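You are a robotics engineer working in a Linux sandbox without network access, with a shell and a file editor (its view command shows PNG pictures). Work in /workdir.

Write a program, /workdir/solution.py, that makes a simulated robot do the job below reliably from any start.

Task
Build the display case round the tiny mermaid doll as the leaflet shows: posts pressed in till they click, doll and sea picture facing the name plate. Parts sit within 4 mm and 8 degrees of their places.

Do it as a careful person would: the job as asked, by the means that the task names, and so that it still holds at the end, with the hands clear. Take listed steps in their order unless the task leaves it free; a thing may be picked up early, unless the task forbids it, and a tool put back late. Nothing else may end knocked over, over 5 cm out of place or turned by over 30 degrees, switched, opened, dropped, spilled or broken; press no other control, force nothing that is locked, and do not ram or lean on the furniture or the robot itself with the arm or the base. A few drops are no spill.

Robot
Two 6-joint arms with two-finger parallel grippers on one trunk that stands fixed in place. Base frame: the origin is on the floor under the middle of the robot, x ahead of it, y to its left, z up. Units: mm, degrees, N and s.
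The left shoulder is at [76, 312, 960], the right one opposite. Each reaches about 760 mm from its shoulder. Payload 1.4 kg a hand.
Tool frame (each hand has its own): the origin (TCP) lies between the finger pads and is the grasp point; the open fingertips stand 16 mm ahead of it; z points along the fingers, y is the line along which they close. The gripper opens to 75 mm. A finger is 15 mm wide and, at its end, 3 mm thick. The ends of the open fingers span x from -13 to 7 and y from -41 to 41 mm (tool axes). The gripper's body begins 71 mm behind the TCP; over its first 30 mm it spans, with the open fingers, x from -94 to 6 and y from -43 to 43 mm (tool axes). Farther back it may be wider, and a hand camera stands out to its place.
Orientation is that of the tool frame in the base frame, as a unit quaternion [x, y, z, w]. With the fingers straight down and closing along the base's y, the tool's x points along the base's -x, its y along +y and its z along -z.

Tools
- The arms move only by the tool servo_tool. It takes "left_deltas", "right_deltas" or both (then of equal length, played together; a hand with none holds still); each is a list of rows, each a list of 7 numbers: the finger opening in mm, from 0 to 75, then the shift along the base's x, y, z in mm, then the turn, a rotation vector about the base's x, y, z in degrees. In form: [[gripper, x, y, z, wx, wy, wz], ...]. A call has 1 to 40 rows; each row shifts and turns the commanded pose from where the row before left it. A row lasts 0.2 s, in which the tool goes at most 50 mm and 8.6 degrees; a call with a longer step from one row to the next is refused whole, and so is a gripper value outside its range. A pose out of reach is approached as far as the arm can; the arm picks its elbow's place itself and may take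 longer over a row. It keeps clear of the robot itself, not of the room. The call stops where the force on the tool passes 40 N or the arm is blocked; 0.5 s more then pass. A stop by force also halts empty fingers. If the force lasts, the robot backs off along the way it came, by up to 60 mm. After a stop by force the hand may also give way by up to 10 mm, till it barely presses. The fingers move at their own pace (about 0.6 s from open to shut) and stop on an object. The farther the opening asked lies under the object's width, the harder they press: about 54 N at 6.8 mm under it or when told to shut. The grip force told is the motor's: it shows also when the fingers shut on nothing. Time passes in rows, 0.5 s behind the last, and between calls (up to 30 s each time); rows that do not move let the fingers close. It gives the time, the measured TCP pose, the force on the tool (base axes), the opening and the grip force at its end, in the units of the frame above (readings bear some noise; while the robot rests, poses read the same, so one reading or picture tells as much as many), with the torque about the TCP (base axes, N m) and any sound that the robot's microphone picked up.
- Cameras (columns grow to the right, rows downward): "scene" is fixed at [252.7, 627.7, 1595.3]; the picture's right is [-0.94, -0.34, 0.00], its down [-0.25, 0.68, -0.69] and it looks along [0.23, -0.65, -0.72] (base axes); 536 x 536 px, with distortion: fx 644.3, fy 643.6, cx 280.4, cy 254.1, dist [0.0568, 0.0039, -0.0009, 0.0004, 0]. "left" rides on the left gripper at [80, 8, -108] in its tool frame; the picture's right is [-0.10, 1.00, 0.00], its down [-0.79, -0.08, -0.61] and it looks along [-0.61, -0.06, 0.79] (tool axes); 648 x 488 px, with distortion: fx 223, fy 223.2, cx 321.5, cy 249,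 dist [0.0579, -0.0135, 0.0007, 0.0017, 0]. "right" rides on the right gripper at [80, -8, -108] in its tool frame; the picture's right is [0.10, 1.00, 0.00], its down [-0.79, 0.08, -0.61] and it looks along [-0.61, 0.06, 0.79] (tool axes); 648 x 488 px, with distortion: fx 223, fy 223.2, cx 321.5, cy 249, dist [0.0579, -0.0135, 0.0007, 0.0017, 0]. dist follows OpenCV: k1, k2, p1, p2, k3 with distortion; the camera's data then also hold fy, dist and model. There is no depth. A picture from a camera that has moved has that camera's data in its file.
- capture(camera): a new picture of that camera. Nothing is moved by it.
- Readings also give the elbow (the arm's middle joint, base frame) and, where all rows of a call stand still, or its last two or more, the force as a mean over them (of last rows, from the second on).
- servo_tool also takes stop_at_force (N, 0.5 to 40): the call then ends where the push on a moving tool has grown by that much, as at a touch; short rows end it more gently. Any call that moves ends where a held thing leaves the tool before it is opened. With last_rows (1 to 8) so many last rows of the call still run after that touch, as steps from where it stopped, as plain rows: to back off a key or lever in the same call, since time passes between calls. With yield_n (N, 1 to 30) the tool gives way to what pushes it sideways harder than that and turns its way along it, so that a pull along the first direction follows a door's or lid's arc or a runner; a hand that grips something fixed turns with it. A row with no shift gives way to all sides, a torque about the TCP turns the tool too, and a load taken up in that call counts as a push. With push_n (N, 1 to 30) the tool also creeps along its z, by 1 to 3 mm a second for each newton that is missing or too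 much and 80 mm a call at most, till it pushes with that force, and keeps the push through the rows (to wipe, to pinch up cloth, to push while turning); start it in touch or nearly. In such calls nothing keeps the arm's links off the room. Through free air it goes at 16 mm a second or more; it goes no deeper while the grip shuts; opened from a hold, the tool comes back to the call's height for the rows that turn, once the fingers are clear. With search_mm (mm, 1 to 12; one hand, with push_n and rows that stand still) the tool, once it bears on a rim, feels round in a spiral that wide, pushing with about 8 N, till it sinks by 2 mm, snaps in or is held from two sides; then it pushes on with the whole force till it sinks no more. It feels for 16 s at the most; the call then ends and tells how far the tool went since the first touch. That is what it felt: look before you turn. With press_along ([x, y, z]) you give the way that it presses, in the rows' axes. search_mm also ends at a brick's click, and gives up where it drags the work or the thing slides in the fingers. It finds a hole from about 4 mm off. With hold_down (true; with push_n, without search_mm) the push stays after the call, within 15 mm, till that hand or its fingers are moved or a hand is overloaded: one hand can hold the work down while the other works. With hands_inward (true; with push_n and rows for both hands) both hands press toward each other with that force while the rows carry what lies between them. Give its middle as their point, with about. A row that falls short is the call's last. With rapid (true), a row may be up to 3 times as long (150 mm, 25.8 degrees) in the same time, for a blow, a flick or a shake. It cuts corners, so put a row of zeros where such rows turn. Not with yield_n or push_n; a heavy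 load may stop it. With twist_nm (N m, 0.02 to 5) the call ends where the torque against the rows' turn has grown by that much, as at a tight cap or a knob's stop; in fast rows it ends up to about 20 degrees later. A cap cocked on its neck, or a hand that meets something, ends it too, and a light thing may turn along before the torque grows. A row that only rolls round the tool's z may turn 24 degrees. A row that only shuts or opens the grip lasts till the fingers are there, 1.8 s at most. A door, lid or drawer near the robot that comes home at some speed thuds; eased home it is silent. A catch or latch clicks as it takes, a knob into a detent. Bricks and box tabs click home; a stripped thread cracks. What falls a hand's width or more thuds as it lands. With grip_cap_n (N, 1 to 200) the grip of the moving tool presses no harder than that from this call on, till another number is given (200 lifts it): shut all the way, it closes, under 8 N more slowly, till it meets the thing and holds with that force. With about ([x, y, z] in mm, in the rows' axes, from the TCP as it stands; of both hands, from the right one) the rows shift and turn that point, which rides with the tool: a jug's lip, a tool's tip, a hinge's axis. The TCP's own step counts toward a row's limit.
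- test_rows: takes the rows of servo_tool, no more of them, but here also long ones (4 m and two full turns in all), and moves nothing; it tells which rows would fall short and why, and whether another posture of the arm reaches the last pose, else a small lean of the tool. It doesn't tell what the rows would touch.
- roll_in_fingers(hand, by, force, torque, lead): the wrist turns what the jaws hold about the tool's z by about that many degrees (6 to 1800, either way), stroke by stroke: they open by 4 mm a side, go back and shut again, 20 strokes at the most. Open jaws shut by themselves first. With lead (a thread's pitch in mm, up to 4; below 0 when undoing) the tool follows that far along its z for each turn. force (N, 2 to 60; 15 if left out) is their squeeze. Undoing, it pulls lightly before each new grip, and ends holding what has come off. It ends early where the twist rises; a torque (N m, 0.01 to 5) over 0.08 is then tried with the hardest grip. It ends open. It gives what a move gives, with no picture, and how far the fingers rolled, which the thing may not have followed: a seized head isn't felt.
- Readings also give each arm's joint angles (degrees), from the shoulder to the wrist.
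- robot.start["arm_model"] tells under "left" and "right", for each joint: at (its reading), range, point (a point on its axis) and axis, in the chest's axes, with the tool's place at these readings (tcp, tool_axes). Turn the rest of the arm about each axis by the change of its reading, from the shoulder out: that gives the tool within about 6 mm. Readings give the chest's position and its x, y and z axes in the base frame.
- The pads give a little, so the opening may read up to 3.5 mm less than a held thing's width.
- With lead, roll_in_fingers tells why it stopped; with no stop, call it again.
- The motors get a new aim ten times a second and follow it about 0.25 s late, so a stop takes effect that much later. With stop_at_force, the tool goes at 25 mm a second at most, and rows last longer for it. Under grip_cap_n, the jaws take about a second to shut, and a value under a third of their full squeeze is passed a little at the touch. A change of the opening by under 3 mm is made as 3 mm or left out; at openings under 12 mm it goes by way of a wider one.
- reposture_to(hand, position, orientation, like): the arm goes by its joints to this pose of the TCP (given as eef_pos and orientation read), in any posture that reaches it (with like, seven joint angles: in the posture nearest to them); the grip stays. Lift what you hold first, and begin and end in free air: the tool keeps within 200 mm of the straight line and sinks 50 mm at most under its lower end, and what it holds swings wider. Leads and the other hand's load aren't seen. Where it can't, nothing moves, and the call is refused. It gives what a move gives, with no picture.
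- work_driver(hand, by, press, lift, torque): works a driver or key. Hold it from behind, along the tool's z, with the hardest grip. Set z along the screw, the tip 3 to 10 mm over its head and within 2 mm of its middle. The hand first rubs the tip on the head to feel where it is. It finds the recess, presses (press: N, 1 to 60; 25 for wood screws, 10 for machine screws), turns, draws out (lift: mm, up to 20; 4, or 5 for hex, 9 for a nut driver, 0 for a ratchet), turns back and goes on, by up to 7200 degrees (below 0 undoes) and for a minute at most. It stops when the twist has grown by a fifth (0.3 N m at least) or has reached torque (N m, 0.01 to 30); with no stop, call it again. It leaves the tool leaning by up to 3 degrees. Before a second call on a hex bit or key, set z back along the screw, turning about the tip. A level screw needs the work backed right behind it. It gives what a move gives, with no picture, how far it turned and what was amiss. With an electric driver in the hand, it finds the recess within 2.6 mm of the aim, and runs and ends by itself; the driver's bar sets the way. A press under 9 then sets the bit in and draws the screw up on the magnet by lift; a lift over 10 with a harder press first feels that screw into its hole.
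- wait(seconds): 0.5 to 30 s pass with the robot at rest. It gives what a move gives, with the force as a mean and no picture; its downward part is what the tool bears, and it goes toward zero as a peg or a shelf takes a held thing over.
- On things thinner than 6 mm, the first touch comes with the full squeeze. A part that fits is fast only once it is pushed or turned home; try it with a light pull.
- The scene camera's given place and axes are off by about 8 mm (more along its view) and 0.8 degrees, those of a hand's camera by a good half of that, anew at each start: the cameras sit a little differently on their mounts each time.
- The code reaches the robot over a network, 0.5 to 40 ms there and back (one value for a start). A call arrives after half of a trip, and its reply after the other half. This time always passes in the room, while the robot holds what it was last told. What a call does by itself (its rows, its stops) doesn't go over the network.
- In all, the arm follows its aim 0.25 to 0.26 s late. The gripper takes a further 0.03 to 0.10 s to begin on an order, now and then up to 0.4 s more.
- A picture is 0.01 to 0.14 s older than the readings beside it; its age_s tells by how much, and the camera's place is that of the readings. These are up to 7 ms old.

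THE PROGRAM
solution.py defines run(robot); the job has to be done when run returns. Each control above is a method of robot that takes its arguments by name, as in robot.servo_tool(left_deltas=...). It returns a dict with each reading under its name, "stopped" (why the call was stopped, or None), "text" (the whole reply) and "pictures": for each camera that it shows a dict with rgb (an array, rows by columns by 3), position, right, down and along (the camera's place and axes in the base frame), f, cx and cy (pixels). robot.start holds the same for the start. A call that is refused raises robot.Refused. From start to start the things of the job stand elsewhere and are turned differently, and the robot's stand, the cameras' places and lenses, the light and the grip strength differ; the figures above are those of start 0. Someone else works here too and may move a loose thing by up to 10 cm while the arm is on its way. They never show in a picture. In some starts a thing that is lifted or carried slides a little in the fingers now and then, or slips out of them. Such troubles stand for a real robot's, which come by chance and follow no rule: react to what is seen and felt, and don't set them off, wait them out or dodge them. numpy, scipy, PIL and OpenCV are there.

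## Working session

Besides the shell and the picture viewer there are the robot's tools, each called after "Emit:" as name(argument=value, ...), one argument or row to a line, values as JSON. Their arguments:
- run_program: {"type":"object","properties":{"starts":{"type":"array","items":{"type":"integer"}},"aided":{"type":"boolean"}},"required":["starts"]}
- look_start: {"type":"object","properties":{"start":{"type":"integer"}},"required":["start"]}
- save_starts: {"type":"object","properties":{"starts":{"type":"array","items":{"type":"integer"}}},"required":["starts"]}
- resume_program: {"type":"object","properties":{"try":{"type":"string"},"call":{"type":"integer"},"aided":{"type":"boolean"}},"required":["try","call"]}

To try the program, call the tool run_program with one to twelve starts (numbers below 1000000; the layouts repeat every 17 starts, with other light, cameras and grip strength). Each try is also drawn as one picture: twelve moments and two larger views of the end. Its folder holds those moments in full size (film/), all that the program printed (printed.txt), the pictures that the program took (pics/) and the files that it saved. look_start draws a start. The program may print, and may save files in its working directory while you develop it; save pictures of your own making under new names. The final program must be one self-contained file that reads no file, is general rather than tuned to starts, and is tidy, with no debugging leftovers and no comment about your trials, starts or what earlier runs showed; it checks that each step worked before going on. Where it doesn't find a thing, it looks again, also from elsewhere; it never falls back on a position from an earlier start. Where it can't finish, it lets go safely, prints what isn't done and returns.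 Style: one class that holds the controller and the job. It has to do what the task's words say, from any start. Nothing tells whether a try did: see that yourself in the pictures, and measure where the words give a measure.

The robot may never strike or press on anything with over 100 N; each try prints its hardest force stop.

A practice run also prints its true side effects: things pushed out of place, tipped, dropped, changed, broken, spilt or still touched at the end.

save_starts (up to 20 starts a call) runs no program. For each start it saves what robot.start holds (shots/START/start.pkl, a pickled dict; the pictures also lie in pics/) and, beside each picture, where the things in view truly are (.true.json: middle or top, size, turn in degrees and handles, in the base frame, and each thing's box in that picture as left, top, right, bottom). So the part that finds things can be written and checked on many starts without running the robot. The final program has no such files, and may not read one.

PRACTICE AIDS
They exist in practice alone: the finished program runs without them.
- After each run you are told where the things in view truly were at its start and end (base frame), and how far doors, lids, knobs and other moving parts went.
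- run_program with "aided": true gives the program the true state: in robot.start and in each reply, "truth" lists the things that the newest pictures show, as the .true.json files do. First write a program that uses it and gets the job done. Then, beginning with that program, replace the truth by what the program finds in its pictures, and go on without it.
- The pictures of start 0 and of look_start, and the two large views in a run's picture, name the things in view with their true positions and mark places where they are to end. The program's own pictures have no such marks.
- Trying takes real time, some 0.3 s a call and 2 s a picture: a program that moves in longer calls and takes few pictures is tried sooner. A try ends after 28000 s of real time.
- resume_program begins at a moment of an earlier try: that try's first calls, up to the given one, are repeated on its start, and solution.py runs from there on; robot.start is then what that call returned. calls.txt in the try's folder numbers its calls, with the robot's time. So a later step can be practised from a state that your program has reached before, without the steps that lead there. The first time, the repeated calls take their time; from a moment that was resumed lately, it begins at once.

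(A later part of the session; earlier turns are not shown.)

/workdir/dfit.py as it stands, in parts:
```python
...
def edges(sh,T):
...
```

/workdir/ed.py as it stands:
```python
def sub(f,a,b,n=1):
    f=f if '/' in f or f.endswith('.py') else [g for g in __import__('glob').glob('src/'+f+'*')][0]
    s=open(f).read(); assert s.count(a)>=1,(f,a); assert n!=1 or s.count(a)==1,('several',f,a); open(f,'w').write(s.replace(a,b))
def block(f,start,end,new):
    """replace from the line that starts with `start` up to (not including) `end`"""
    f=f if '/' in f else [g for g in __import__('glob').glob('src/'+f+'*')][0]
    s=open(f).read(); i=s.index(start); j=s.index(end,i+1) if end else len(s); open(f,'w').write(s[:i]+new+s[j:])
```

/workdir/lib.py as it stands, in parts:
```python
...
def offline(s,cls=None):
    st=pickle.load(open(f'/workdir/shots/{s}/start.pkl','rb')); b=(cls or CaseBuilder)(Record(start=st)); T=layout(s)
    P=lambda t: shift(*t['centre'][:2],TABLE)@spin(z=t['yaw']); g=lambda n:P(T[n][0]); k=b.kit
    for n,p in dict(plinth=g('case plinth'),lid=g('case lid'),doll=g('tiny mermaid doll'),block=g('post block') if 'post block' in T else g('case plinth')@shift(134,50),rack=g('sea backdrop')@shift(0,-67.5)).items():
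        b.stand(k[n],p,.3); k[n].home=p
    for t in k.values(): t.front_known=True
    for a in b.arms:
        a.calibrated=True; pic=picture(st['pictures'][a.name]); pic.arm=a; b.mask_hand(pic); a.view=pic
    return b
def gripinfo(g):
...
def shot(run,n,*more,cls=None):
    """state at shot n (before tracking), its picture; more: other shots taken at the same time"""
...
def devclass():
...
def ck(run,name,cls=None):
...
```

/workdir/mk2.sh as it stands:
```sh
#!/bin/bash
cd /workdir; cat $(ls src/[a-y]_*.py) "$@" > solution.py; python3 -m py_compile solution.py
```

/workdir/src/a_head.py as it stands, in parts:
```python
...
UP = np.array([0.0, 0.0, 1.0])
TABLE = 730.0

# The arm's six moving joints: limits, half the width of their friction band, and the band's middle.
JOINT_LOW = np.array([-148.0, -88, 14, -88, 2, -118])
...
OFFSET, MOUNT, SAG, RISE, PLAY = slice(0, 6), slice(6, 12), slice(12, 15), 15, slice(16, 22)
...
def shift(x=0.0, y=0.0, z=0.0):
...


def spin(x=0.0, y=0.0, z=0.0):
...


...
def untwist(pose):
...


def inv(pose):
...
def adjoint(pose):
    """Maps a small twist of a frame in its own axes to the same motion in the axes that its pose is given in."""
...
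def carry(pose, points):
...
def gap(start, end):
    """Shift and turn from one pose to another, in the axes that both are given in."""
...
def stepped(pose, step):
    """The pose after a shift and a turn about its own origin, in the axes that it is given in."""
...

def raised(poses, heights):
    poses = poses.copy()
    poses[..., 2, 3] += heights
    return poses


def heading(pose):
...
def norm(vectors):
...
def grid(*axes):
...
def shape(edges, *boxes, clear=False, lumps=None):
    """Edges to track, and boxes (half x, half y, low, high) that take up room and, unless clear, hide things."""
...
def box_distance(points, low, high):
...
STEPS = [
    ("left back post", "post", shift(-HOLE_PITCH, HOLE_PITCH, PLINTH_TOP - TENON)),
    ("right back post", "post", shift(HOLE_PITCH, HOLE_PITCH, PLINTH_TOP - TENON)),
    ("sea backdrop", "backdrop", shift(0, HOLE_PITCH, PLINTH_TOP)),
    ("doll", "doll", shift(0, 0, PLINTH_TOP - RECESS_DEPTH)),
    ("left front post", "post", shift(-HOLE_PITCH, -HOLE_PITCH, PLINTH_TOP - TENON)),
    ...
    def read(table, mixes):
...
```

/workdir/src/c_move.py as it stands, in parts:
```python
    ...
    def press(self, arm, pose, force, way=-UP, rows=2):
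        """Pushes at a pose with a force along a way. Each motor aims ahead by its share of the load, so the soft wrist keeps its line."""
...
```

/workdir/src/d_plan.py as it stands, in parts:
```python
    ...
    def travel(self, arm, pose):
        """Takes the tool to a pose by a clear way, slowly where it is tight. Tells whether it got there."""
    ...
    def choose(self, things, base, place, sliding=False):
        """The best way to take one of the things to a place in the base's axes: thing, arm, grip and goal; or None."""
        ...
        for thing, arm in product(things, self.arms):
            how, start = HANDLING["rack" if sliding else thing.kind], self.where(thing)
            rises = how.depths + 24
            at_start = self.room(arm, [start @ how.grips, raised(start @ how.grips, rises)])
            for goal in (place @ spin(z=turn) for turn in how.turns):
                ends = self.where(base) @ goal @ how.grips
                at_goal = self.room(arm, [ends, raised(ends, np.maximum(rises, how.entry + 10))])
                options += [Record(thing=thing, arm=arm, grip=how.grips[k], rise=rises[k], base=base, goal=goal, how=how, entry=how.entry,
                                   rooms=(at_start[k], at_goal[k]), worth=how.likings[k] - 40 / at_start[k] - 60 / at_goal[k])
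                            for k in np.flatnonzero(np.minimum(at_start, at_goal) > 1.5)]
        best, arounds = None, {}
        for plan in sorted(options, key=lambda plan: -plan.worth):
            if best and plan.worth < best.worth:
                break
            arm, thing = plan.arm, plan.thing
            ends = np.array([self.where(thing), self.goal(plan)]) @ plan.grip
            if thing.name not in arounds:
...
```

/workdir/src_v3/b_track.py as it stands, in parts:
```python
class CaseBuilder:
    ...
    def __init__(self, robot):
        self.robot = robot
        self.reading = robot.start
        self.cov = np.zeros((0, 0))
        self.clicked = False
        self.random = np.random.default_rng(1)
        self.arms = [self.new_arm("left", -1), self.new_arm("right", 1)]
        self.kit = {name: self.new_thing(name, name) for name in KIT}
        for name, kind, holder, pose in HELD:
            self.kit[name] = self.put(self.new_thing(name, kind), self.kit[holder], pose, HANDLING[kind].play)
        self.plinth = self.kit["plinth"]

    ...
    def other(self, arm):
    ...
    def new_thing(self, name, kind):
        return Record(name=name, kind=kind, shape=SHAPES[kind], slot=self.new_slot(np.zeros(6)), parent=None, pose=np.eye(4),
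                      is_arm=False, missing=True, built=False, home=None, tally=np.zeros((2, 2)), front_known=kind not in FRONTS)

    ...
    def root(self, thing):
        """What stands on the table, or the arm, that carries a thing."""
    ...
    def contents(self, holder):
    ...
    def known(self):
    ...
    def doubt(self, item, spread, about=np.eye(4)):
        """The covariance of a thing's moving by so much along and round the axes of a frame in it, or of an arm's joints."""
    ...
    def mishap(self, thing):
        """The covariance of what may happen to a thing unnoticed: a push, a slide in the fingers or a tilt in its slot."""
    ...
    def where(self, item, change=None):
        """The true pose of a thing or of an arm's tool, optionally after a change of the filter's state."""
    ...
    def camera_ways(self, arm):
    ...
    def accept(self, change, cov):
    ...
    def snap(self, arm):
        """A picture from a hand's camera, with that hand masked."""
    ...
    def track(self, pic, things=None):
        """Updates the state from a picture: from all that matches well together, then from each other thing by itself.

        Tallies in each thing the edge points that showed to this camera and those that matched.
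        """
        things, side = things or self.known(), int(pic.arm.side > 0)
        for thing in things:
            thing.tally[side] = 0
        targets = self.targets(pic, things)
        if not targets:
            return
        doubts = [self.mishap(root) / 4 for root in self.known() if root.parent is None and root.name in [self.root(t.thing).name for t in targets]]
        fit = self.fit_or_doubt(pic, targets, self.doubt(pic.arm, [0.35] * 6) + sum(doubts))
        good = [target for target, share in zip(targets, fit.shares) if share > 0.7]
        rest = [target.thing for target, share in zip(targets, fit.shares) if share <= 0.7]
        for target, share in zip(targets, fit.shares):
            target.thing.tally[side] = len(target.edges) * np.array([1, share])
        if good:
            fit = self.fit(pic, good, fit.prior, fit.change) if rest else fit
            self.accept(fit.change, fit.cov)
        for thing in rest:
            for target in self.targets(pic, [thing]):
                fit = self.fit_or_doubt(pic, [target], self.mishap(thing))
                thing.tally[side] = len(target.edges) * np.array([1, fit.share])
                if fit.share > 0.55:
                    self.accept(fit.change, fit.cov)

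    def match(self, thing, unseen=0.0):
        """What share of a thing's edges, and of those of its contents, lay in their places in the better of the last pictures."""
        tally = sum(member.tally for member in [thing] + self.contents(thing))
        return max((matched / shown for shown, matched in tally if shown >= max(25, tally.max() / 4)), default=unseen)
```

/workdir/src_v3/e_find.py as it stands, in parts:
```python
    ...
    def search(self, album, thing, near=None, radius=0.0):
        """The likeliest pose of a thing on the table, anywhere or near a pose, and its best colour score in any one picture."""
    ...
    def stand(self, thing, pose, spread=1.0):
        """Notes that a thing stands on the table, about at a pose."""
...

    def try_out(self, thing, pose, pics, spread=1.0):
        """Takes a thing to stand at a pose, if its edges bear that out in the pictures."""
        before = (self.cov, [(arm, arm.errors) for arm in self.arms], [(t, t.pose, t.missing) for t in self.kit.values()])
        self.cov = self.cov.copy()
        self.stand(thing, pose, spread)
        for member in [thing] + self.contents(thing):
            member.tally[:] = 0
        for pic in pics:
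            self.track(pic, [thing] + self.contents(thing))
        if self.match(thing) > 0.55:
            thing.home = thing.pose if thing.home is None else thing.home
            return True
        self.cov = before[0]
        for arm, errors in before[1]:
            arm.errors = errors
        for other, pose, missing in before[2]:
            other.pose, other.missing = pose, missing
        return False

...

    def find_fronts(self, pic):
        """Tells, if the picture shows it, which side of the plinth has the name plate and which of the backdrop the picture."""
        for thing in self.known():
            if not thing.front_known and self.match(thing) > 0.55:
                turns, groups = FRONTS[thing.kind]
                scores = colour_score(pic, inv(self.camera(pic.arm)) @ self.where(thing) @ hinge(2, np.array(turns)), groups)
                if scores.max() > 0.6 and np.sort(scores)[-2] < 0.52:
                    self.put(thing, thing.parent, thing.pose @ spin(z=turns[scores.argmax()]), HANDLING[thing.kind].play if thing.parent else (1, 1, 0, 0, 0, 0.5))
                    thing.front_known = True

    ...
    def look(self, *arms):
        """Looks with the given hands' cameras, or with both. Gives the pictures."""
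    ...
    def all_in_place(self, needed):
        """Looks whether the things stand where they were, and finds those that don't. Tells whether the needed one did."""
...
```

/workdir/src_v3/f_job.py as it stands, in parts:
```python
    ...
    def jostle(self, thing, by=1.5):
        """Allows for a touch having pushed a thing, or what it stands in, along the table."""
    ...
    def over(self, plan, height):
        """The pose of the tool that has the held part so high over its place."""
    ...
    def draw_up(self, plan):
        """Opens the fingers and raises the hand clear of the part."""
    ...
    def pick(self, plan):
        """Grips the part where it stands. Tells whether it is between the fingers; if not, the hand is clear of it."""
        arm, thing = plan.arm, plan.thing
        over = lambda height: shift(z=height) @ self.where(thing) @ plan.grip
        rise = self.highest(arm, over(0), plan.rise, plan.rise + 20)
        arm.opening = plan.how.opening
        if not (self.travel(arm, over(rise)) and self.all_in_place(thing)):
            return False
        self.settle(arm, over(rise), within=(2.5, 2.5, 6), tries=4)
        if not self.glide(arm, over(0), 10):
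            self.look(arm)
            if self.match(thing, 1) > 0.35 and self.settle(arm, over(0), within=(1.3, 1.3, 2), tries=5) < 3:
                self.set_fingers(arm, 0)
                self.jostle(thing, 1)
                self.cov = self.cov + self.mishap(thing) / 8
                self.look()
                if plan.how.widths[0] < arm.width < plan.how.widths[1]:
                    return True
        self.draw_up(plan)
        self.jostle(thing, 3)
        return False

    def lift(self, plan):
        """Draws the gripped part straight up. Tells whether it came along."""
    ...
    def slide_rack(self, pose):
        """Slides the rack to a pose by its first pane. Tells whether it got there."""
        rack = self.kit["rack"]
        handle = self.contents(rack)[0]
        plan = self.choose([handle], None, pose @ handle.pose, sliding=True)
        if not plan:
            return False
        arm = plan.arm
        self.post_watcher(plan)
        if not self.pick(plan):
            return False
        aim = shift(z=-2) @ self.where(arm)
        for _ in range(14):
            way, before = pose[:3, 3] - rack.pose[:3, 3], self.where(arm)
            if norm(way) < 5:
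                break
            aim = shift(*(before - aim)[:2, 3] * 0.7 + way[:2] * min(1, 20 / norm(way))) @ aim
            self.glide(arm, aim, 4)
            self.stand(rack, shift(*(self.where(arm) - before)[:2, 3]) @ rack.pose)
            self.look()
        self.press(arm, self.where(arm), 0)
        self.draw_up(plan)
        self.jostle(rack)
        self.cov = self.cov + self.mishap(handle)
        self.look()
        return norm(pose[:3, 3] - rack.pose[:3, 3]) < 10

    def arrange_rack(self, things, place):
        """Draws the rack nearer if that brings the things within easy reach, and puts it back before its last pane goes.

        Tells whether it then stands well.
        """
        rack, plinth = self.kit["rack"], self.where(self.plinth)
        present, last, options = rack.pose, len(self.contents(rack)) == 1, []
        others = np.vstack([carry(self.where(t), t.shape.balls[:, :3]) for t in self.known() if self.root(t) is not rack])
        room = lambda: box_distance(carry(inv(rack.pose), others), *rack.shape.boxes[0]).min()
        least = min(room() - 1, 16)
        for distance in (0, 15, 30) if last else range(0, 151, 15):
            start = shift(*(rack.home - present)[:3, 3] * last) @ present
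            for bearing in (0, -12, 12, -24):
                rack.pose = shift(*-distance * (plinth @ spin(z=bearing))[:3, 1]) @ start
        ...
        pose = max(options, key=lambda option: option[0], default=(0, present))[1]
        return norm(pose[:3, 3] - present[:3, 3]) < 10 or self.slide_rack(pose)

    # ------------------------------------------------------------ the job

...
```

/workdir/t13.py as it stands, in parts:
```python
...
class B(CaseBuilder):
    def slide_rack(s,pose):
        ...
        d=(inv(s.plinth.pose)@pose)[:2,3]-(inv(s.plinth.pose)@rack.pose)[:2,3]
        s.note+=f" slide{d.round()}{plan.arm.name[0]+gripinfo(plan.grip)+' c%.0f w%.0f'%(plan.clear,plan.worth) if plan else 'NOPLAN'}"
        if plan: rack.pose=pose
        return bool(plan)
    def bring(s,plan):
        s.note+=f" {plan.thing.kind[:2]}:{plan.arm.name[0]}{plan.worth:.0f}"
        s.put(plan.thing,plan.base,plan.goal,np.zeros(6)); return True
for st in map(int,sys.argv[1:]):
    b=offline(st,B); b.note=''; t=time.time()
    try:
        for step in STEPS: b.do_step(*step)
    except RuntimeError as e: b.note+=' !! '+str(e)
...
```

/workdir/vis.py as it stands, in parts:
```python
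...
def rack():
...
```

```bash
cd /workdir && python3 - <<'E'
from ed import *
block('e_find','    def try_out(','    def find_fronts','''    def belief(self):
        return self.cov.copy(), [(arm, arm.errors) for arm in self.arms], [(t, t.pose, t.missing) for t in self.kit.values()]

    def return_to(self, belief):
        self.cov = belief[0]
        for arm, errors in belief[1]:
            arm.errors = errors
        for thing, pose, missing in belief[2]:
            thing.pose, thing.missing = pose, missing

    def try_out(self, thing, pose, pics):
        """Takes a thing to stand at a pose, if its edges bear that out in the pictures."""
        before = self.belief()
        self.stand(thing, pose)
        for member in [thing] + self.contents(thing):
            member.tally[:] = 0
        for pic in pics:
            self.track(pic, [thing] + self.contents(thing))
        if self.match(thing) > 0.55:
            return True
        self.return_to(before)
        return False

    def calibrate_arm(self, pic):
        """Learns from the plinth, which is easiest to find, how an arm differs from its readings. Tells whether it did."""
        plinth, before = self.plinth, self.belief()
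        pose, score = self.search([pic], plinth) if plinth.missing else self.search([pic], plinth, plinth.pose, 90)
        if score < 0.55:
            return False
        if plinth.missing:
            self.stand(plinth, pose, 8)
        else:
            ways = adjoint(inv(plinth.pose)) @ (self.ways(plinth) - self.camera_ways(pic.arm))
            gain = self.cov @ ways.T @ np.linalg.inv(ways @ self.cov @ ways.T + 9 * np.eye(6))
            self.accept(gain @ untwist(inv(plinth.pose) @ pose), self.cov - gain @ ways @ self.cov)
        self.track(pic)
        if self.match(plinth) > 0.75 and plinth.tally.max() > 150:
            return True
        self.return_to(before)
        return False

    def glance(self, arm):
        """Takes a picture and learns from it."""
        pic = self.snap(arm)
        for thing in self.kit.values():
            thing.tally[:] = 0
        if arm.calibrated:
            self.track(pic)
        else:
            arm.calibrated = self.calibrate_arm(pic)
        if arm.calibrated:
            self.find_fronts(pic)
        return pic

''')
sub('b_track','''        good = [target for''','''        if fit.share < 0.55 and len(doubts) > 1:  # the arm may not be where it is thought to be
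            afresh = self.fit(pic, targets, self.cov + self.doubt(pic.arm, [1.5] * 6) + sum(doubts))
            fit = afresh if afresh.share > 0.68 else fit
        good = [target for''')
sub('b_track','built=False, home=None, tally','built=False, tally')
E
cat > t22.py <<'E'
from lib import *
Dev=devclass()
# calibration attempts from the saved survey pictures
for run in sorted(glob.glob('runs/0[12][789012]_start*')):
    if not os.path.exists(run+'/shot008.pkl'): continue
    try: b,pic=shot(run,3)
    except Exception as e: continue
    out=run[5:]
    for n in range(3,9):
        o,pic=shot(run,n)
        for a,oa in zip(b.arms,o.arms): a.joints,a.loads,a.width,a.trail=oa.joints,oa.loads,oa.width,oa.trail; a.calibrated=getattr(a,'calibrated',False)
        pic.arm=b.arms[pic.arm.side>0]; b.snap=lambda arm:pic
        for t in b.kit.values(): t.tally=getattr(t,'tally',np.zeros((2,2)))
        b.glance(pic.arm); i=int(pic.arm.side>0); t=b.plinth.tally[i]
        out+=f" {pic.arm.name[0]}{n}:{t[1]/max(t[0],1):.2f}/{t[0]:.0f}{'*' if pic.arm.calibrated else ' '}"
    print(out,flush=True)
E
python3 t22.py
```

```text
018_start0 r3:0.98/305* l4:0.97/273* r5:0.99/267* l6:0.97/305* r7:0.74/266* r8:0.00/0*
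019_start0 r3:0.97/305* l4:0.98/272* r5:1.00/267* l6:0.97/305* r7:0.74/231* r8:1.00/43*
019_start1 r3:0.87/305* l4:0.94/305* r5:0.90/305* l6:0.90/305* r7:0.64/305* r8:0.91/267*
019_start2 r3:0.97/249* l4:1.00/267* r5:0.90/305* l6:1.00/267* r7:0.86/305* l8:0.94/61*
019_start3 r3:0.96/305* l4:0.87/195* r5:0.97/267* l6:0.93/305* r7:0.67/305* r8:0.89/84*
020_start18 r3:0.89/305* l4:0.96/305* r5:0.93/305* l6:0.90/305* r7:0.71/249* r8:0.88/186*
020_start19 r3:0.97/252* l4:0.99/267* r5:0.92/305* l6:1.00/267* r7:0.89/305* l8:0.37/125*
020_start20 r3:0.99/305* l4:0.93/172* r5:1.00/264* l6:0.95/305* r7:0.84/305* r8:0.89/178*
020_start21 r3:0.81/305* l4:0.96/305* r5:0.92/305* l6:0.90/305* r7:0.88/267* r8:0.45/135*
021_start18 r3:0.90/305* l4:0.96/305* r5:0.94/305* l6:0.90/305* r7:0.65/256* r8:0.00/0*
021_start21 r3:0.80/305* l4:0.97/305* r5:0.95/305* l6:0.90/305* r7:0.86/298* r8:0.78/98*
021_start22 r3:0.90/305* l4:0.54/305  r5:0.96/267* l6:0.95/305* r7:0.68/298* l8:0.47/46*
021_start23 r3:0.84/305* l4:0.97/305* r5:0.96/305* l6:0.99/267* r7:0.96/283* l8:0.93/44*
```

```bash
cd /workdir && python3 rp.py 021_start22 9 27 2>&1 | grep -v "^search\|^try_out" | cut -c1-220
```

```text
  track l9 plinth:53 
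  track r10 plinth:92 LOOSE:plinth[-1 -2  0  0  0 -1] 
  track r10 lid:74 
  track l11 plinth:52 lid:72 LOOSE:all 
  track l11 rack:88 pane0:80 pane1:89 pane2:71 backdrop:62 LOOSE:all  OFF rack[ 24. -18.  -0.]y-1t0 pane 0[-21. -10.   0.]y-1t0 pane 1[-21. -11.   0.]y-1t0 pane 2[ 24. -18.   0.]y-1t0 backdrop[ 23. -19.   0.]y-1t0
  track r12 plinth:94 lid:75 rack:37 pane1:48 pane2:59 backdrop:6  OFF rack[ 23. -20.  -0.]y-0t0 pane 0[-21. -12.   0.]y-0t0 pane 1[-21. -13.   0.]y-0t0 pane 2[ 23. -20.   0.]y-0t0 backdrop[ 23. -20.   0.]y-0t0
  track r12 block:80 post0:69 post1:71 post2:96 post3:80  OFF rack[ 24. -20.  -0.]y-0t0 pane 0[-21. -12.   0.]y-0t0 pane 1[-20. -12.   0.]y-0t0 pane 2[ 24. -19.   0.]y-0t0 backdrop[ 23. -20.   0.]y-0t0
  track r13 plinth:100 lid:96 rack:29 block:58 post0:75 post1:67 post2:100 post3:97 pane0:0 pane1:0 pane2:10 backdrop:2  OFF rack[ 23. -20.  -0.]y-1t0 pane 0[-21. -12.   0.]y-1t0 pane 1[-21. -12.   0.]y-1t0 pane 2[ 24. -
  track r14 plinth:77 rack:15 pane0:16 pane1:14 pane2:5 backdrop:16  OFF rack[ 23. -20.  -0.]y-1t0 pane 0[-21. -12.   0.]y-1t0 pane 1[-21. -13.   0.]y-1t0 pane 2[ 23. -20.   0.]y-0t0 backdrop[ 23. -20.   0.]y-0t0
  track l15 plinth:14 lid:58 rack:82 block:20 post1:30 pane1:84 pane2:66 backdrop:87 LOOSE:lid[11 -8  0  0  0 -1]  OFF lid[ 11. -10.   0.]y-1t0 rack[ 23. -20.  -0.]y-1t0 pane 0[-21. -11.   0.]y-1t0 pane 1[-21. -13.   0.]
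  track r16 plinth:81 rack:16 pane0:9 pane1:21 pane2:2 backdrop:35  OFF lid[ 11. -10.   1.]y-1t0 rack[ 23. -20.  -0.]y-1t0 pane 0[-21. -11.   0.]y-1t0 pane 1[-21. -12.   0.]y-1t0 pane 2[ 24. -20.   0.]y-1t0 backdrop[ 23.
  track r17 plinth:96 lid:88 rack:63 block:86 post0:62 post1:51 post2:64 post3:87 pane0:0 pane1:25 pane2:3 backdrop:6 LOOSE:lid[-10   6   0   0   0   1] LOOSE:rack[-16   1   0   0   0   1]  OFF rack[28. -4. -0.]y-0t0 pan
  track l18 lid:60 rack:26 pane2:4 backdrop:34 LOOSE:lid[ 1 -4  0  0  0  0]  OFF rack[28. -4. -0.]y-0t0 pane 0[-17.   4.   0.]y-0t0 pane 1[-16.   3.   0.]y-0t0 pane 2[28. -4.  0.]y-0t0 backdrop[28. -4.  0.]y-0t0
  track l18 doll:19  OFF doll[15.  7.  0.]y-2t0 rack[28. -4. -0.]y-0t0 pane 0[-17.   4.   0.]y-0t0 pane 1[-16.   3.   0.]y-0t0 pane 2[28. -4.  0.]y-0t0 backdrop[28. -4.  0.]y-0t0
  track l19 doll:19 lid:81 block:1 post0:11 post1:25 post2:45 post3:67  OFF lid[ -4. -13.   1.]y-0t0 rack[28. -4.  0.]y-0t0 pane 0[-17.   3.   0.]y-0t0 pane 1[-16.   3.   0.]y-0t0 pane 2[28. -4.  0.]y-0t0 backdrop[27. -4
  track l19   OFF doll[15.  7.  0.]y-2t0 lid[ -4. -13.   1.]y-0t0 rack[28. -4.  0.]y-0t0 pane 0[-17.   3.   0.]y-0t0 pane 1[-16.   3.   0.]y-0t0 pane 2[28. -4.  0.]y-0t0 backdrop[27. -4.  0.]y-0t0
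  track r20 plinth:88 lid:100 rack:50 block:71 post0:95 post1:94 post2:96 post3:85 pane0:36 pane1:18 pane2:91 backdrop:21 LOOSE:all LOOSE:lid[ 2 12  0  0  0  0] LOOSE:pane 2[ 0  0  0 -1  0  0]  OFF rack[43. -2.  0.]y1t0 
  track r20 doll:73  OFF doll[-0. -1.  0.]y7t0 rack[43. -3. -0.]y1t0 pane 2[44. -2.  0.]y2t0 backdrop[43. -1.  0.]y1t0
  track l21 lid:80 block:7 post0:10 post1:25 post2:18 post3:22 LOOSE:lid[  5 -10   0   0   0   0]  OFF doll[-0. -1.  0.]y7t0 lid[ 4. -9.  1.]y0t0 rack[43. -2. -0.]y1t0 post 0[-6.  7. -1.]y0t10 pane 2[44. -1.  0.]y1t0 bac
  track l22 lid:77 block:0 post0:21 post1:30 post2:54 post3:58  OFF doll[-0. -1.  0.]y7t0 lid[  1. -12.   1.]y0t0 rack[42. -2. -0.]y1t0 post 0[ 4. 45. -0.]y-2t0 pane 2[44. -1.  0.]y2t0 backdrop[43.  0.  0.]y2t0
  track r23 plinth:86 doll:77 lid:100 rack:62 block:92 post0:4 post1:92 post2:84 post3:55 pane0:60 pane1:74 pane2:76 backdrop:22 LOOSE:lid[-2 12  0  0  0  0] LOOSE:rack[ 7 -2  0  0  0  0]  OFF doll[-0. -0.  0.]y7t0 rack[
  track l24 plinth:11 lid:74 block:8 post0:12 post1:31 post3:69 LOOSE:lid[  3 -10   0   0   0   0]  OFF doll[-0. -1.  0.]y7t0 lid[  0. -10.   1.]y-0t0 rack[44. -7. -0.]y2t0 post 0[ 4. 44. -0.]y-2t0 pane 2[45. -7.  0.]y2t
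  track l25 lid:75 block:3 post0:9 post1:19 post3:66  OFF doll[-0. -1.  0.]y7t0 lid[  1. -12.   1.]y-0t0 rack[44. -7. -0.]y2t0 post 0[ 4. 44. -0.]y-2t0 pane 2[45. -7.  0.]y2t0 backdrop[44. -5.  0.]y2t0
  track r26 plinth:85 doll:76 lid:100 rack:58 block:93 post0:4 post1:93 post2:86 post3:57 pane0:59 pane1:75 pane2:73 backdrop:20 LOOSE:lid[-3 13  0  0  0  0]  OFF doll[-0. -1.  1.]y8t0 rack[45. -8. -0.]y1t0 post 0[ 4. 44
  track l27 plinth:6 lid:72 block:8 post0:19 post1:38 post3:72 LOOSE:lid[ 3 -9  0  0  0  0]  OFF doll[-0. -1.  1.]y8t0 lid[ 1. -9.  1.]y-0t0 rack[45. -8. -0.]y1t0 post 0[ 4. 44. -0.]y-1t0 pane 2[45. -7.  0.]y2t0 backdrop
```

```bash
cd /workdir && python3 - <<'E'
from ed import *
sub('b_track','''        if fit.share < 0.55 and len(doubts) > 1:  # the arm may not be where it is thought to be
            afresh = self.fit(pic, targets, self.cov + self.doubt(pic.arm, [1.5] * 6) + sum(doubts))
            fit = afresh if afresh.share > 0.68 else fit
''','')
block('b_track','    def match(self',None,'''    def match(self, thing, unseen=0.0, arm=None):
        """What share of the edges of a thing and its contents lay in place in an arm's last picture, or in the better of both."""
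        tally = sum(member.tally for member in [thing] + self.contents(thing))
        tally = tally[[int(arm.side > 0)]] if arm else tally
        return max((matched / shown for shown, matched in tally if shown >= max(25, tally.max() / 4)), default=unseen)
''')
sub('b_track','''        self.clicked = False
''','''        self.clicked = False
        self.rack_drawn = np.zeros(3)
''')
sub('b_track','built=False, tally','built=False, misses=0, tally')
sub('f_job','''        if not (self.travel(arm, over(rise)) and self.all_in_place(thing)):
            return False
''','''        if not (self.travel(arm, over(rise)) and self.all_in_place(thing) and self.match(self.root(thing), 1, arm) > 0.5):
            return False
''')
sub('f_job','if self.match(thing, 1) > 0.35 and self.settle','if self.match(self.root(thing), 1) > 0.4 and self.settle')
sub('f_job','''        self.draw_up(plan)
        self.jostle(thing, 3)
        return False
''','''        self.draw_up(plan)
        self.jostle(thing, 3)
        thing.misses += 1
        return False
''')
sub('d_plan','worth=how.likings[k] - 40 / at_start[k] - 60 / at_goal[k])','worth=how.likings[k] - 40 / at_start[k] - 60 / at_goal[k] - 3 * thing.misses)')
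block('f_job','        aim = shift(z=-2) @ self.where(arm)','    def arrange_rack','''        gripped, start, force = raised(self.where(arm), 2), rack.pose, 2.0
        for _ in range(24):
            way, before = pose[:3, 3] - rack.pose[:3, 3], self.where(arm)
            step, way = min(norm(way), 18), way / norm(way)
            if step < 6 or self.press(arm, shift(*(before - gripped)[:2, 3] + step * way[:2]) @ gripped, force, way, 5):
                break
            moved = (self.where(arm) - before)[:3, 3]
            force = np.clip(force + (step - moved @ way) / 12, 0, 12)
            self.stand(rack, shift(*moved[:2]) @ rack.pose)
            self.look()
        self.press(arm, self.where(arm), 0)
        self.draw_up(plan)
        self.jostle(rack)
        self.cov = self.cov + self.mishap(handle)
        self.look()
        self.rack_drawn += (rack.pose - start)[:3, 3]
        return norm(pose[:3, 3] - rack.pose[:3, 3]) < 12

''')
sub('f_job',"start = shift(*(rack.home - present)[:3, 3] * last) @ present","start = shift(*-self.rack_drawn * last) @ present")
sub('f_job',"return norm(pose[:3, 3] - present[:3, 3]) < 10 or","return norm(pose[:3, 3] - present[:3, 3]) < 12 or")
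s=open('lib.py').read().replace("; k[n].home=p",""); open('lib.py','w').write(s)
s=open('t13.py').read().replace("if plan: rack.pose=pose","if plan: s.rack_drawn+=(pose-rack.pose)[:3,3]; rack.pose=pose").replace("b.note=''; t=","b.note=''\n    for a in b.arms: a.errors[OFFSET][3]=float(os.environ.get('J4',0))\n    t=").replace('{plan.worth:.0f}"\n        s.put','{plan.worth:.0f}"+(gripinfo(plan.grip)+f" c{plan.clear:.0f}")*(plan.thing.kind=="backdrop")\n        s.put'); open('t13.py','w').write(s)
E
export J4=-4; (python3 t13.py 0 1 2 3 4 5 6 7 8 > o1.txt &  python3 t13.py 9 10 11 12 13 14 15 16 > o2.txt; wait); cat o1.txt o2.txt
```

```text
0  po:l-5 po:r-3 slide[ -0. -45.]laz-0 ln35 x-32 z45 c12 w-5 ba:l-11az-0 ln50 x8 z98 c12 do:r-4 po:r-4 po:r-4 pa:l-3 pa:l-4 slide[ 0. 45.]laz-0 ln35 x-32 z45 c12 w-5 pa:l-5 li:r-5 3s
1  po:l-4 po:l-4 slide[ -0. -90.]laz180 ln25 x-32 z57 c12 w-5 ba:l-18az-0 ln35 x8 z75 c10 do:l-3 po:r-5 po:r-3 pa:l-3 pa:l-4 slide[ 0. 90.]laz180 ln15 x-32 z57 c12 w-7 pa:l-6 li:r-6 3s
2  po:l-3 po:l-2 ba:l-4az-0 ln30 x0 z98 c20 do:l-3 po:l-4 po:l-3 pa:l-3 pa:l-4 pa:l-3 li:l-3 0s
3  po:r-4 po:r-3 slide[  0. -75.]laz-0 ln35 x-32 z45 c12 w-5 ba:r-9az180 ln40 x8 z105 c12 do:r-6 po:r-3 po:r-2 pa:l-4 pa:r-5 slide[ 0. 75.]laz-0 ln35 x-32 z45 c12 w-6 pa:l-5 li:r-4 3s
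4  po:l-8 po:l-4 slide[   0. -150.]laz180 ln15 x-32 z57 c12 w-7 ba:l-16az-0 ln40 x8 z91 c15 do:l-3 po:r-5 po:r-3 pa:l-4 pa:l-5 slide[  0. 150.]laz-0 ln20 x32 z57 c12 w-8 pa:l-7 li:r-5 4s
5  po:r-5 po:r-3 slide[  0. -30.]raz180 ln35 x32 z45 c12 w-5 ba:l-11az-0 ln50 x8 z98 c12 do:l-6 po:r-4 po:r-3 pa:l-3 pa:l-4 slide[ 0. 30.]laz-0 ln30 x-32 z57 c12 w-5 pa:l-4 li:r-5 3s
6  po:l-3 po:l-3 slide[  0. -45.]laz-0 ln25 x32 z57 c12 w-6 ba:l-19az-0 ln35 x8 z75 c10 do:l-3 po:l-4 po:l-3 pa:l-3 pa:l-4 slide[ 0. 45.]laz-0 ln30 x32 z69 c12 w-6 pa:l-7 li:l-5 2s
7  po:l-3 po:l-3 slide[  0. -45.]laz-0 ln25 x32 z57 c12 w-6 ba:l-10az-0 ln30 x0 z91 c17 do:l-3 po:l-4 po:r-3 pa:l-3 pa:l-4 slide[ 0. 45.]laz-0 ln25 x32 z57 c12 w-6 pa:l-5 li:l-5 1s
8  po:l-4 po:l-4 slide[   0. -105.]laz-0 ln25 x32 z57 c12 w-6 ba:l-14az-0 ln45 x8 z98 c16 do:l-4 po:r-5 po:r-3 pa:l-3 pa:l-4 slide[  0. 105.]laz-0 ln25 x32 z57 c12 w-6 pa:l-5 li:r-5 2s
9  po:l-2 po:l-2 ba:l-3az-0 ln30 x0 z98 c20 do:l-5 po:l-4 po:l-3 pa:l-3 pa:l-3 pa:l-3 li:l-3 0s
10  po:l-5 po:r-3 slide[  0. -60.]laz-0 ln35 x-32 z45 c12 w-6 ba:l-11az-0 ln50 x8 z98 c12 do:r-4 po:r-4 po:r-3 pa:l-3 pa:l-4 slide[ 0. 60.]laz-0 ln35 x-32 z45 c12 w-5 pa:l-5 li:r-5 3s
11  po:l-3 po:l-3 slide[  0. -75.]laz-0 ln30 x32 z69 c12 w-6 ba:l-10az-0 ln30 x0 z91 c17 do:l-3 po:l-4 po:r-3 pa:l-3 pa:l-4 slide[ 0. 75.]laz-0 ln30 x32 z69 c12 w-7 pa:l-5 li:l-5 1s
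12  po:r-5 po:r-3 slide[   0. -105.]raz180 ln45 x32 z45 c12 w-6 ba:l-13az-0 ln45 x8 z98 c16 do:r-4 po:r-4 po:r-3 pa:l-4 pa:l-5 slide[ -0. 105.]laz-0 ln25 x32 z57 c12 w-7 pa:l-6 li:r-5 5s
13  po:r-4 po:r-2 slide[ -0. -30.]laz-0 ln35 x-32 z45 c12 w-4 ba:l-13az-0 ln60 x8 z105 c10 do:r-3 po:r-3 po:r-2 pa:l-4 pa:l-7 slide[ 0. 30.]laz-0 ln35 x-32 z45 c12 w-4 pa:l-4 li:r-4 6s
14  po:l-4 po:l-4 slide[ -0. -60.]laz180 ln25 x-32 z57 c12 w-6 ba:l-15az-0 ln45 x8 z98 c16 do:l-3 po:r-5 po:r-3 pa:l-4 pa:l-4 slide[ 0. 60.]laz-0 ln25 x32 z57 c12 w-6 pa:l-6 li:r-5 2s
15  po:l-4 po:r-4 slide[  0. -75.]laz-0 ln25 x32 z57 c12 w-6 ba:l-18az-0 ln50 x8 z98 c12 do:l-4 po:r-5 po:r-3 pa:l-3 pa:l-4 slide[ 0. 75.]laz-0 ln25 x32 z57 c12 w-6 pa:l-6 li:r-5 2s
16  po:l-2 po:l-2 ba:l-4az-0 ln30 x0 z98 c20 do:l-3 po:l-3 po:l-3 pa:l-3 pa:l-3 pa:l-3 li:l-3 0s
```

```bash
cd /workdir && cat > t23.py <<'E'
from lib import *
b=ck(sys.argv[1],'sea_backdrop'); rack=b.kit['rack']; bd=b.kit['backdrop']
for t in b.kit.values(): t.misses=0
print([a.errors[OFFSET].round(1) for a in b.arms],[a.errors[RISE].round(1) for a in b.arms])
pl=b.where(b.plinth); present=rack.pose; arms=b.arms
for d in range(0,151,15):
    rack.pose=shift(*-d*pl[:3,1])@present; out=f'{d} y={carry(inv(pl),rack.pose[:3,3])[1]:.0f}'
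    for a in arms:
        b.arms=[a,a]; p=b.choose([bd],b.plinth,STEPS[2][2])
        out+=f" | {a.name} {gripinfo(p.grip)} {np.round(p.rooms)} c{p.clear:.0f} w{p.worth:.0f}" if p else ' | -'
    print(out)
E
python3 t23.py 021_start18; python3 t23.py 021_start21; grep "choose((backdrop" runs/021_start18/log.txt | cut -c1-150
```

```text
[array([ 2.5, -1.8, -0.4, -3.8,  0.9, -0.2]), array([-1.9,  0.7, -0.6,  1.9,  1.8, -0.4])] [np.float64(-0.5), np.float64(2.6)]
0 y=41 | - | -
15 y=26 | - | -
30 y=11 | - | -
45 y=-4 | - | -
60 y=-19 | - | -
75 y=-34 | left az-0 ln35 x16 z68 [3. 4.] c3 w-45 | -
90 y=-49 | left az-0 ln35 x8 z68 [5. 4.] c7 w-31 | right az180 ln45 x16 z105 [ 9. 21.] c4 w-24
105 y=-64 | left az-0 ln40 x16 z68 [5. 8.] c7 w-26 | right az180 ln45 x8 z105 [ 9. 20.] c4 w-22
120 y=-79 | left az-0 ln40 x16 z68 [5. 8.] c7 w-26 | right az180 ln45 x0 z105 [ 9. 18.] c5 w-19
135 y=-94 | left az-0 ln40 x16 z68 [5. 8.] c7 w-26 | right az180 ln45 x-8 z105 [ 9. 17.] c7 w-16
150 y=-109 | left az-0 ln40 x16 z68 [4. 8.] c7 w-27 | right az180 ln40 x8 z105 [11. 13.] c12 w-12
[array([ 1. , -0.2,  0.7, -1.7,  0.5, -2.2]), array([-1.7,  0.5, -0.5,  2.2, -1.6, -5.2])] [np.float64(4.8), np.float64(0.9)]
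0 y=101 | - | -
15 y=86 | - | -
30 y=71 | - | -
45 y=56 | - | -
60 y=41 | - | -
75 y=26 | - | -
90 y=11 | left az-0 ln25 x0 z68 [4. 7.] c8 w-24 | -
105 y=-4 | left az-0 ln30 x0 z75 [7. 8.] c9 w-18 | -
120 y=-19 | left az-0 ln35 x8 z83 [9. 9.] c13 w-15 | -
135 y=-34 | left az-0 ln35 x8 z83 [12.  9.] c13 w-14 | -
150 y=-49 | left az-0 ln40 x8 z91 [11. 10.] c16 w-13 | -
choose((backdrop),plinth,[ 0. 50. 22.]y0) -> None cpu0 
choose((backdrop),plinth,[ 0. 50. 22.]y0) -> None cpu1 
choose((backdrop),plinth,[ 0. 50. 22.]y0) -> None cpu1 
choose((backdrop),plinth,[ 0. 50. 22.]y0) -> None cpu1 
choose((backdrop),plinth,[ 0. 50. 22.]y0) -> None cpu1 
choose((backdrop),plinth,[ 0. 50. 22.]y0) -> [backdrop left az-0 ln35 x16 z68 rooms [3. 4.] clear 6 worth -38.1] cpu1 
choose((backdrop),plinth,[ 0. 50. 22.]y0) -> [backdrop right az180 ln45 x16 z105 rooms [ 9. 21.] clear 4 worth -22.4] cpu1 
choose((backdrop),plinth,[ 0. 50. 22.]y0) -> [backdrop left az-0 ln35 x16 z68 rooms [2. 4.] clear 6 worth -45.1] cpu1 
choose((backdrop),plinth,[ 0. 50. 22.]y0) -> None cpu1 
choose((backdrop),plinth,[ 0. 50. 22.]y0) -> [backdrop left az-0 ln35 x16 z68 rooms [3. 3.] clear 6 worth -42.2] cpu1 
choose((backdrop),plinth,[ 0. 50. 22.]y0) -> [backdrop left az-0 ln35 x16 z68 rooms [4. 3.] clear 6 worth -38.8] cpu1 
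choose((backdrop),plinth,[ 0. 50. 22.]y0) -> None cpu1 
choose((backdrop),plinth,[ 0. 50. 22.]y0) -> None cpu1 
```

```bash
cd /workdir && python3 - <<'E'
from ed import *
block('f_job','        gripped, start, force =','    # ------------------------------------------------------------ the job','''        gripped, start, force = raised(self.where(arm), 2), rack.pose, 2.0
        for _ in range(24):
            before, rest = self.where(arm), gap(rack.pose, pose)
            size = max(norm(rest[:3]), 4 * abs(rest[5]))
            if size < 7:
                break
            aim = stepped(rack.pose, rest * min(1, 18 / size)) @ inv(rack.pose) @ before
            step = (gap(before, aim) * LEVEL)[:3]
            if self.press(arm, stepped(gripped, gap(gripped, aim) * LEVEL), force, step / norm(step), 5):
                break
            moved = gap(before, self.where(arm)) * LEVEL
            force = np.clip(force + (step - moved[:3]) @ step / norm(step) / 12, 0, 12)
            self.stand(rack, stepped(before, moved) @ inv(before) @ rack.pose)
            self.look()
        self.press(arm, self.where(arm), 0)
        self.draw_up(plan)
        self.jostle(rack)
        self.cov = self.cov + self.mishap(handle)
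        self.look()
        self.rack_home = inv(rack.pose) @ start @ self.rack_home
        return close(rack.pose, pose)

    def rack_places(self, start, farthest):
        """Poses to which the rack can be drawn from a start toward the table's edge, as it stands or turned a little."""
        rack, plinth = self.kit["rack"], self.where(self.plinth)
        others = np.vstack([carry(self.where(t), t.shape.balls[:, :3]) for t in self.known() if self.root(t) is not rack])
        room = lambda pose: box_distance(carry(inv(pose), others), *rack.shape.boxes[0]).min()
        outermost = lambda pose: np.abs(carry(inv(plinth) @ pose, rack.shape.edges[:, :3])[:, 0]).max()
        yield start
        for distance, turn in grid(np.arange(15, farthest + 1, 15), (0, 1)):
            turn *= np.clip(6 - heading(inv(plinth) @ start), -distance / 4, distance / 4)
            poses = [shift(*-distance * (plinth @ spin(z=bearing))[:3, 1]) @ start @ spin(z=turn) for bearing in (0, 6, -12, 12, -24)]
            yield from [pose for pose in poses if room(pose) > min(room(start) - 1, 16) and carry(inv(plinth), pose[:3, 3])[1] > -55
                        and outermost(pose) < max(outermost(start) + 2, 225)][:1]

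    def arrange_rack(self, things, place):
        """Draws the rack nearer if that brings the things within easy reach, and puts it back before its last pane goes.

        Tells whether it then stands well.
        """
        rack = self.kit["rack"]
        present, options = rack.pose, []
        start, farthest = (present @ self.rack_home, 30) if len(self.contents(rack)) == 1 else (present, 150)
        for pose in list(self.rack_places(start, farthest)):
            rack.pose = pose
            plan = self.choose(things, self.plinth, place)
            if plan:
                options.append((plan.worth - 3 * (pose is not start) - norm(gap(start, pose)) / 25, pose))
                if plan.worth > -8:
                    break
        rack.pose = present
        pose = max(options, key=lambda option: option[0], default=(0, present))[1]
        return close(present, pose) or self.slide_rack(pose)

''')
sub('b_track','self.rack_drawn = np.zeros(3)','self.rack_home = np.eye(4)')
sub('a_head','TABLE = 730.0\n','TABLE = 730.0\nLEVEL = np.array([1, 1, 0, 0, 0, 1])  # the parts of a shift and turn that stay in the table\'s plane\n')
sub('a_head','def raised(poses','''def close(pose, other):
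    """Whether two poses are within a centimetre and a few degrees of each other."""
    return norm(gap(pose, other) * (1, 1, 1, 2, 2, 2)) < 12


def raised(poses''')
s=open('t13.py').read().replace("s.rack_drawn+=(pose-rack.pose)[:3,3];","s.rack_home=inv(pose)@rack.pose@s.rack_home;").replace("slide{d.round()}","slide{d.round()}y{heading(inv(s.plinth.pose)@pose):.0f}"); open('t13.py','w').write(s)
E
cat > t23.py <<'E'
from lib import *
b=ck(sys.argv[1],'sea_backdrop'); rack=b.kit['rack']; bd=b.kit['backdrop']
for t in b.kit.values(): t.misses=0
pl=b.where(b.plinth); present=rack.pose; arms=b.arms
for pose in list(b.rack_places(present,150)):
    rack.pose=pose; q=inv(pl)@pose; out=f'{q[:2,3].round()} y{heading(q):.0f}'
    for a in arms:
        b.arms=[a,a]; p=b.choose([bd],b.plinth,STEPS[2][2])
        out+=f" | {a.name} {gripinfo(p.grip)} {np.round(p.rooms)} c{p.clear:.0f} w{p.worth:.0f}" if p else ' | -'
    print(out)
E
python3 t23.py 021_start18; export J4=-4; (python3 t13.py 0 1 2 3 4 5 6 7 8 > o1.txt &  python3 t13.py 9 10 11 12 13 14 15 16 > o2.txt; wait); cat o1.txt o2.txt | sed 's/ do:.*pa:.-[0-9]* slide/ ... slide/'
```

```text
[-162.   41.] y-11 | - | -
[-162.   26.] y-11 | - | -
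[-162.   26.] y-8 | - | -
[-162.   11.] y-11 | - | -
[-162.   11.] y-4 | - | -
[-162.   -4.] y-11 | - | -
[-162.   -4.] y-0 | left az-0 ln40 x16 z68 [3. 8.] c7 w-33 | -
[-162.  -19.] y-11 | - | -
[-162.  -19.] y4 | left az-0 ln40 x16 z68 [11.  8.] c7 w-22 | -
[-162.  -34.] y-11 | left az-0 ln35 x16 z68 [3. 4.] c3 w-45 | -
[-162.  -34.] y6 | left az-0 ln50 x16 z91 [13.  8.] c7 w-20 | -
[-162.  -49.] y-11 | left az-0 ln35 x8 z68 [5. 4.] c7 w-31 | right az180 ln45 x16 z105 [ 9. 21.] c4 w-24
[-162.  -49.] y6 | left az-0 ln55 x16 z98 [13.  9.] c7 w-19 | -
0  po:l-5 po:r-3 slide[ -0. -45.]y6laz-0 ln35 x-32 z45 c12 w-5 ba:l-10az-0 ln50 x8 z105 c14 ... slide[ 0. 45.]y2laz-0 ln35 x-32 z45 c12 w-5 pa:l-5 li:r-5 5s
1  po:l-4 po:l-4 slide[ -0. -75.]y6laz180 ln25 x-32 z57 c12 w-7 ba:l-13az-0 ln45 x8 z98 c16 ... slide[ 0. 75.]y-11laz180 ln10 x-32 z57 c12 w-8 pa:l-6 li:r-6 5s
2  po:l-3 po:l-2 ba:l-4az-0 ln30 x0 z98 c20 do:l-3 po:l-4 po:l-3 pa:l-3 pa:l-4 pa:l-3 li:l-3 1s
3  po:r-4 po:r-3 slide[  0. -75.]y-4laz-0 ln35 x-32 z45 c12 w-5 ba:r-9az180 ln40 x8 z105 c12 ... slide[-0. 75.]y-4laz-0 ln35 x-32 z45 c12 w-6 pa:l-5 li:r-4 8s
4  po:l-8 po:l-4 slide[   0. -120.]y6laz-0 ln25 x32 z57 c12 w-7 ba:l-14az-0 ln45 x8 z98 c16 ... slide[  0. 120.]y-4laz-0 ln25 x32 z57 c12 w-8 pa:l-7 li:r-5 5s
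5  po:r-5 po:r-3 slide[  0. -30.]y6laz-0 ln35 x-32 z45 c12 w-5 ba:l-10az-0 ln50 x8 z98 c12 ... slide[ 0. 30.]y-0laz-0 ln35 x-32 z45 c12 w-5 pa:l-4 li:r-5 4s
6  po:l-3 po:l-3 slide[  0. -45.]y13laz-0 ln25 x32 z57 c12 w-6 ba:l-19az-0 ln35 x8 z75 c10 ... slide[-0. 45.]y13laz-0 ln30 x32 z69 c12 w-6 pa:l-7 li:l-5 3s
7  po:l-3 po:l-3 slide[  0. -45.]y9laz-0 ln25 x32 z57 c12 w-6 ba:l-10az-0 ln30 x0 z91 c17 ... slide[ 0. 45.]y9laz-0 ln25 x32 z57 c12 w-6 pa:l-5 li:l-5 2s
8  po:l-4 po:l-4 slide[  28. -132.]y6laz-0 ln25 x32 z57 c12 w-6 ba:l-12az-0 ln50 x8 z98 c12 ... slide[-28. 132.]y6laz-0 ln30 x32 z69 c12 w-6 pa:l-5 li:r-5 5s
9  po:l-2 po:l-2 ba:l-3az-0 ln30 x0 z98 c20 do:l-5 po:l-4 po:l-3 pa:l-3 pa:l-3 pa:l-3 li:l-3 1s
10  po:l-5 po:r-3 slide[  6. -60.]y6laz-0 ln35 x-32 z45 c12 w-5 ba:l-10az-0 ln50 x8 z98 c12 ... slide[-6. 60.]y3laz-0 ln35 x-32 z45 c12 w-5 pa:l-5 li:r-5 5s
11  po:l-3 po:l-3 slide[  0. -75.]y6laz-0 ln30 x32 z69 c12 w-6 ba:l-10az-0 ln30 x0 z91 c17 ... slide[ 0. 75.]y5laz-0 ln30 x32 z69 c12 w-6 pa:l-5 li:l-5 2s
12  po:r-5 po:r-3 slide[  13. -119.]y-7raz180 ln45 x32 z45 c12 w-6 ba:r-8az180 ln40 x0 z105 c15 ... slide[-13. 119.]y-7laz-0 ln25 x32 z57 c12 w-7 pa:l-6 li:r-5 6s
13  po:r-4 po:r-2 slide[  6. -29.]y6laz-0 ln35 x-32 z45 c12 w-4 ba:l-13az-0 ln55 x8 z105 c13 ... slide[-6. 29.]y2laz-0 ln35 x-32 z45 c12 w-4 pa:l-4 li:r-4 8s
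14  po:l-4 po:l-4 slide[  5. -45.]y6laz-0 ln25 x32 z57 c12 w-6 ba:l-14az-0 ln45 x8 z98 c16 ... slide[-5. 45.]y2laz-0 ln25 x32 z57 c12 w-6 pa:l-6 li:r-5 3s
15  po:l-4 po:r-4 slide[  0. -75.]y7laz-0 ln25 x32 z57 c12 w-6 ba:l-18az-0 ln50 x8 z98 c12 ... slide[ 0. 75.]y7laz-0 ln25 x32 z57 c12 w-6 pa:l-6 li:r-5 4s
16  po:l-2 po:l-2 ba:l-4az-0 ln30 x0 z98 c20 do:l-3 po:l-3 po:l-3 pa:l-3 pa:l-3 pa:l-3 li:l-3 1s
```

```bash
cd /workdir && sed -i 's/ and not any(a.held and TN\[a.held.kind\] == t\[.name.\] for a in s.arms): say/ and not any(a.held and TN[a.held.kind] == t["name"] or a.opening == 0 and not a.held for a in s.arms): say/' src/dev_base.py && grep -c "a.opening == 0" src/dev_base.py && ./mk2.sh src/dev_base.py && python3 -c "import ast;ast.parse(open('solution.py').read())"
```

```text
1
```

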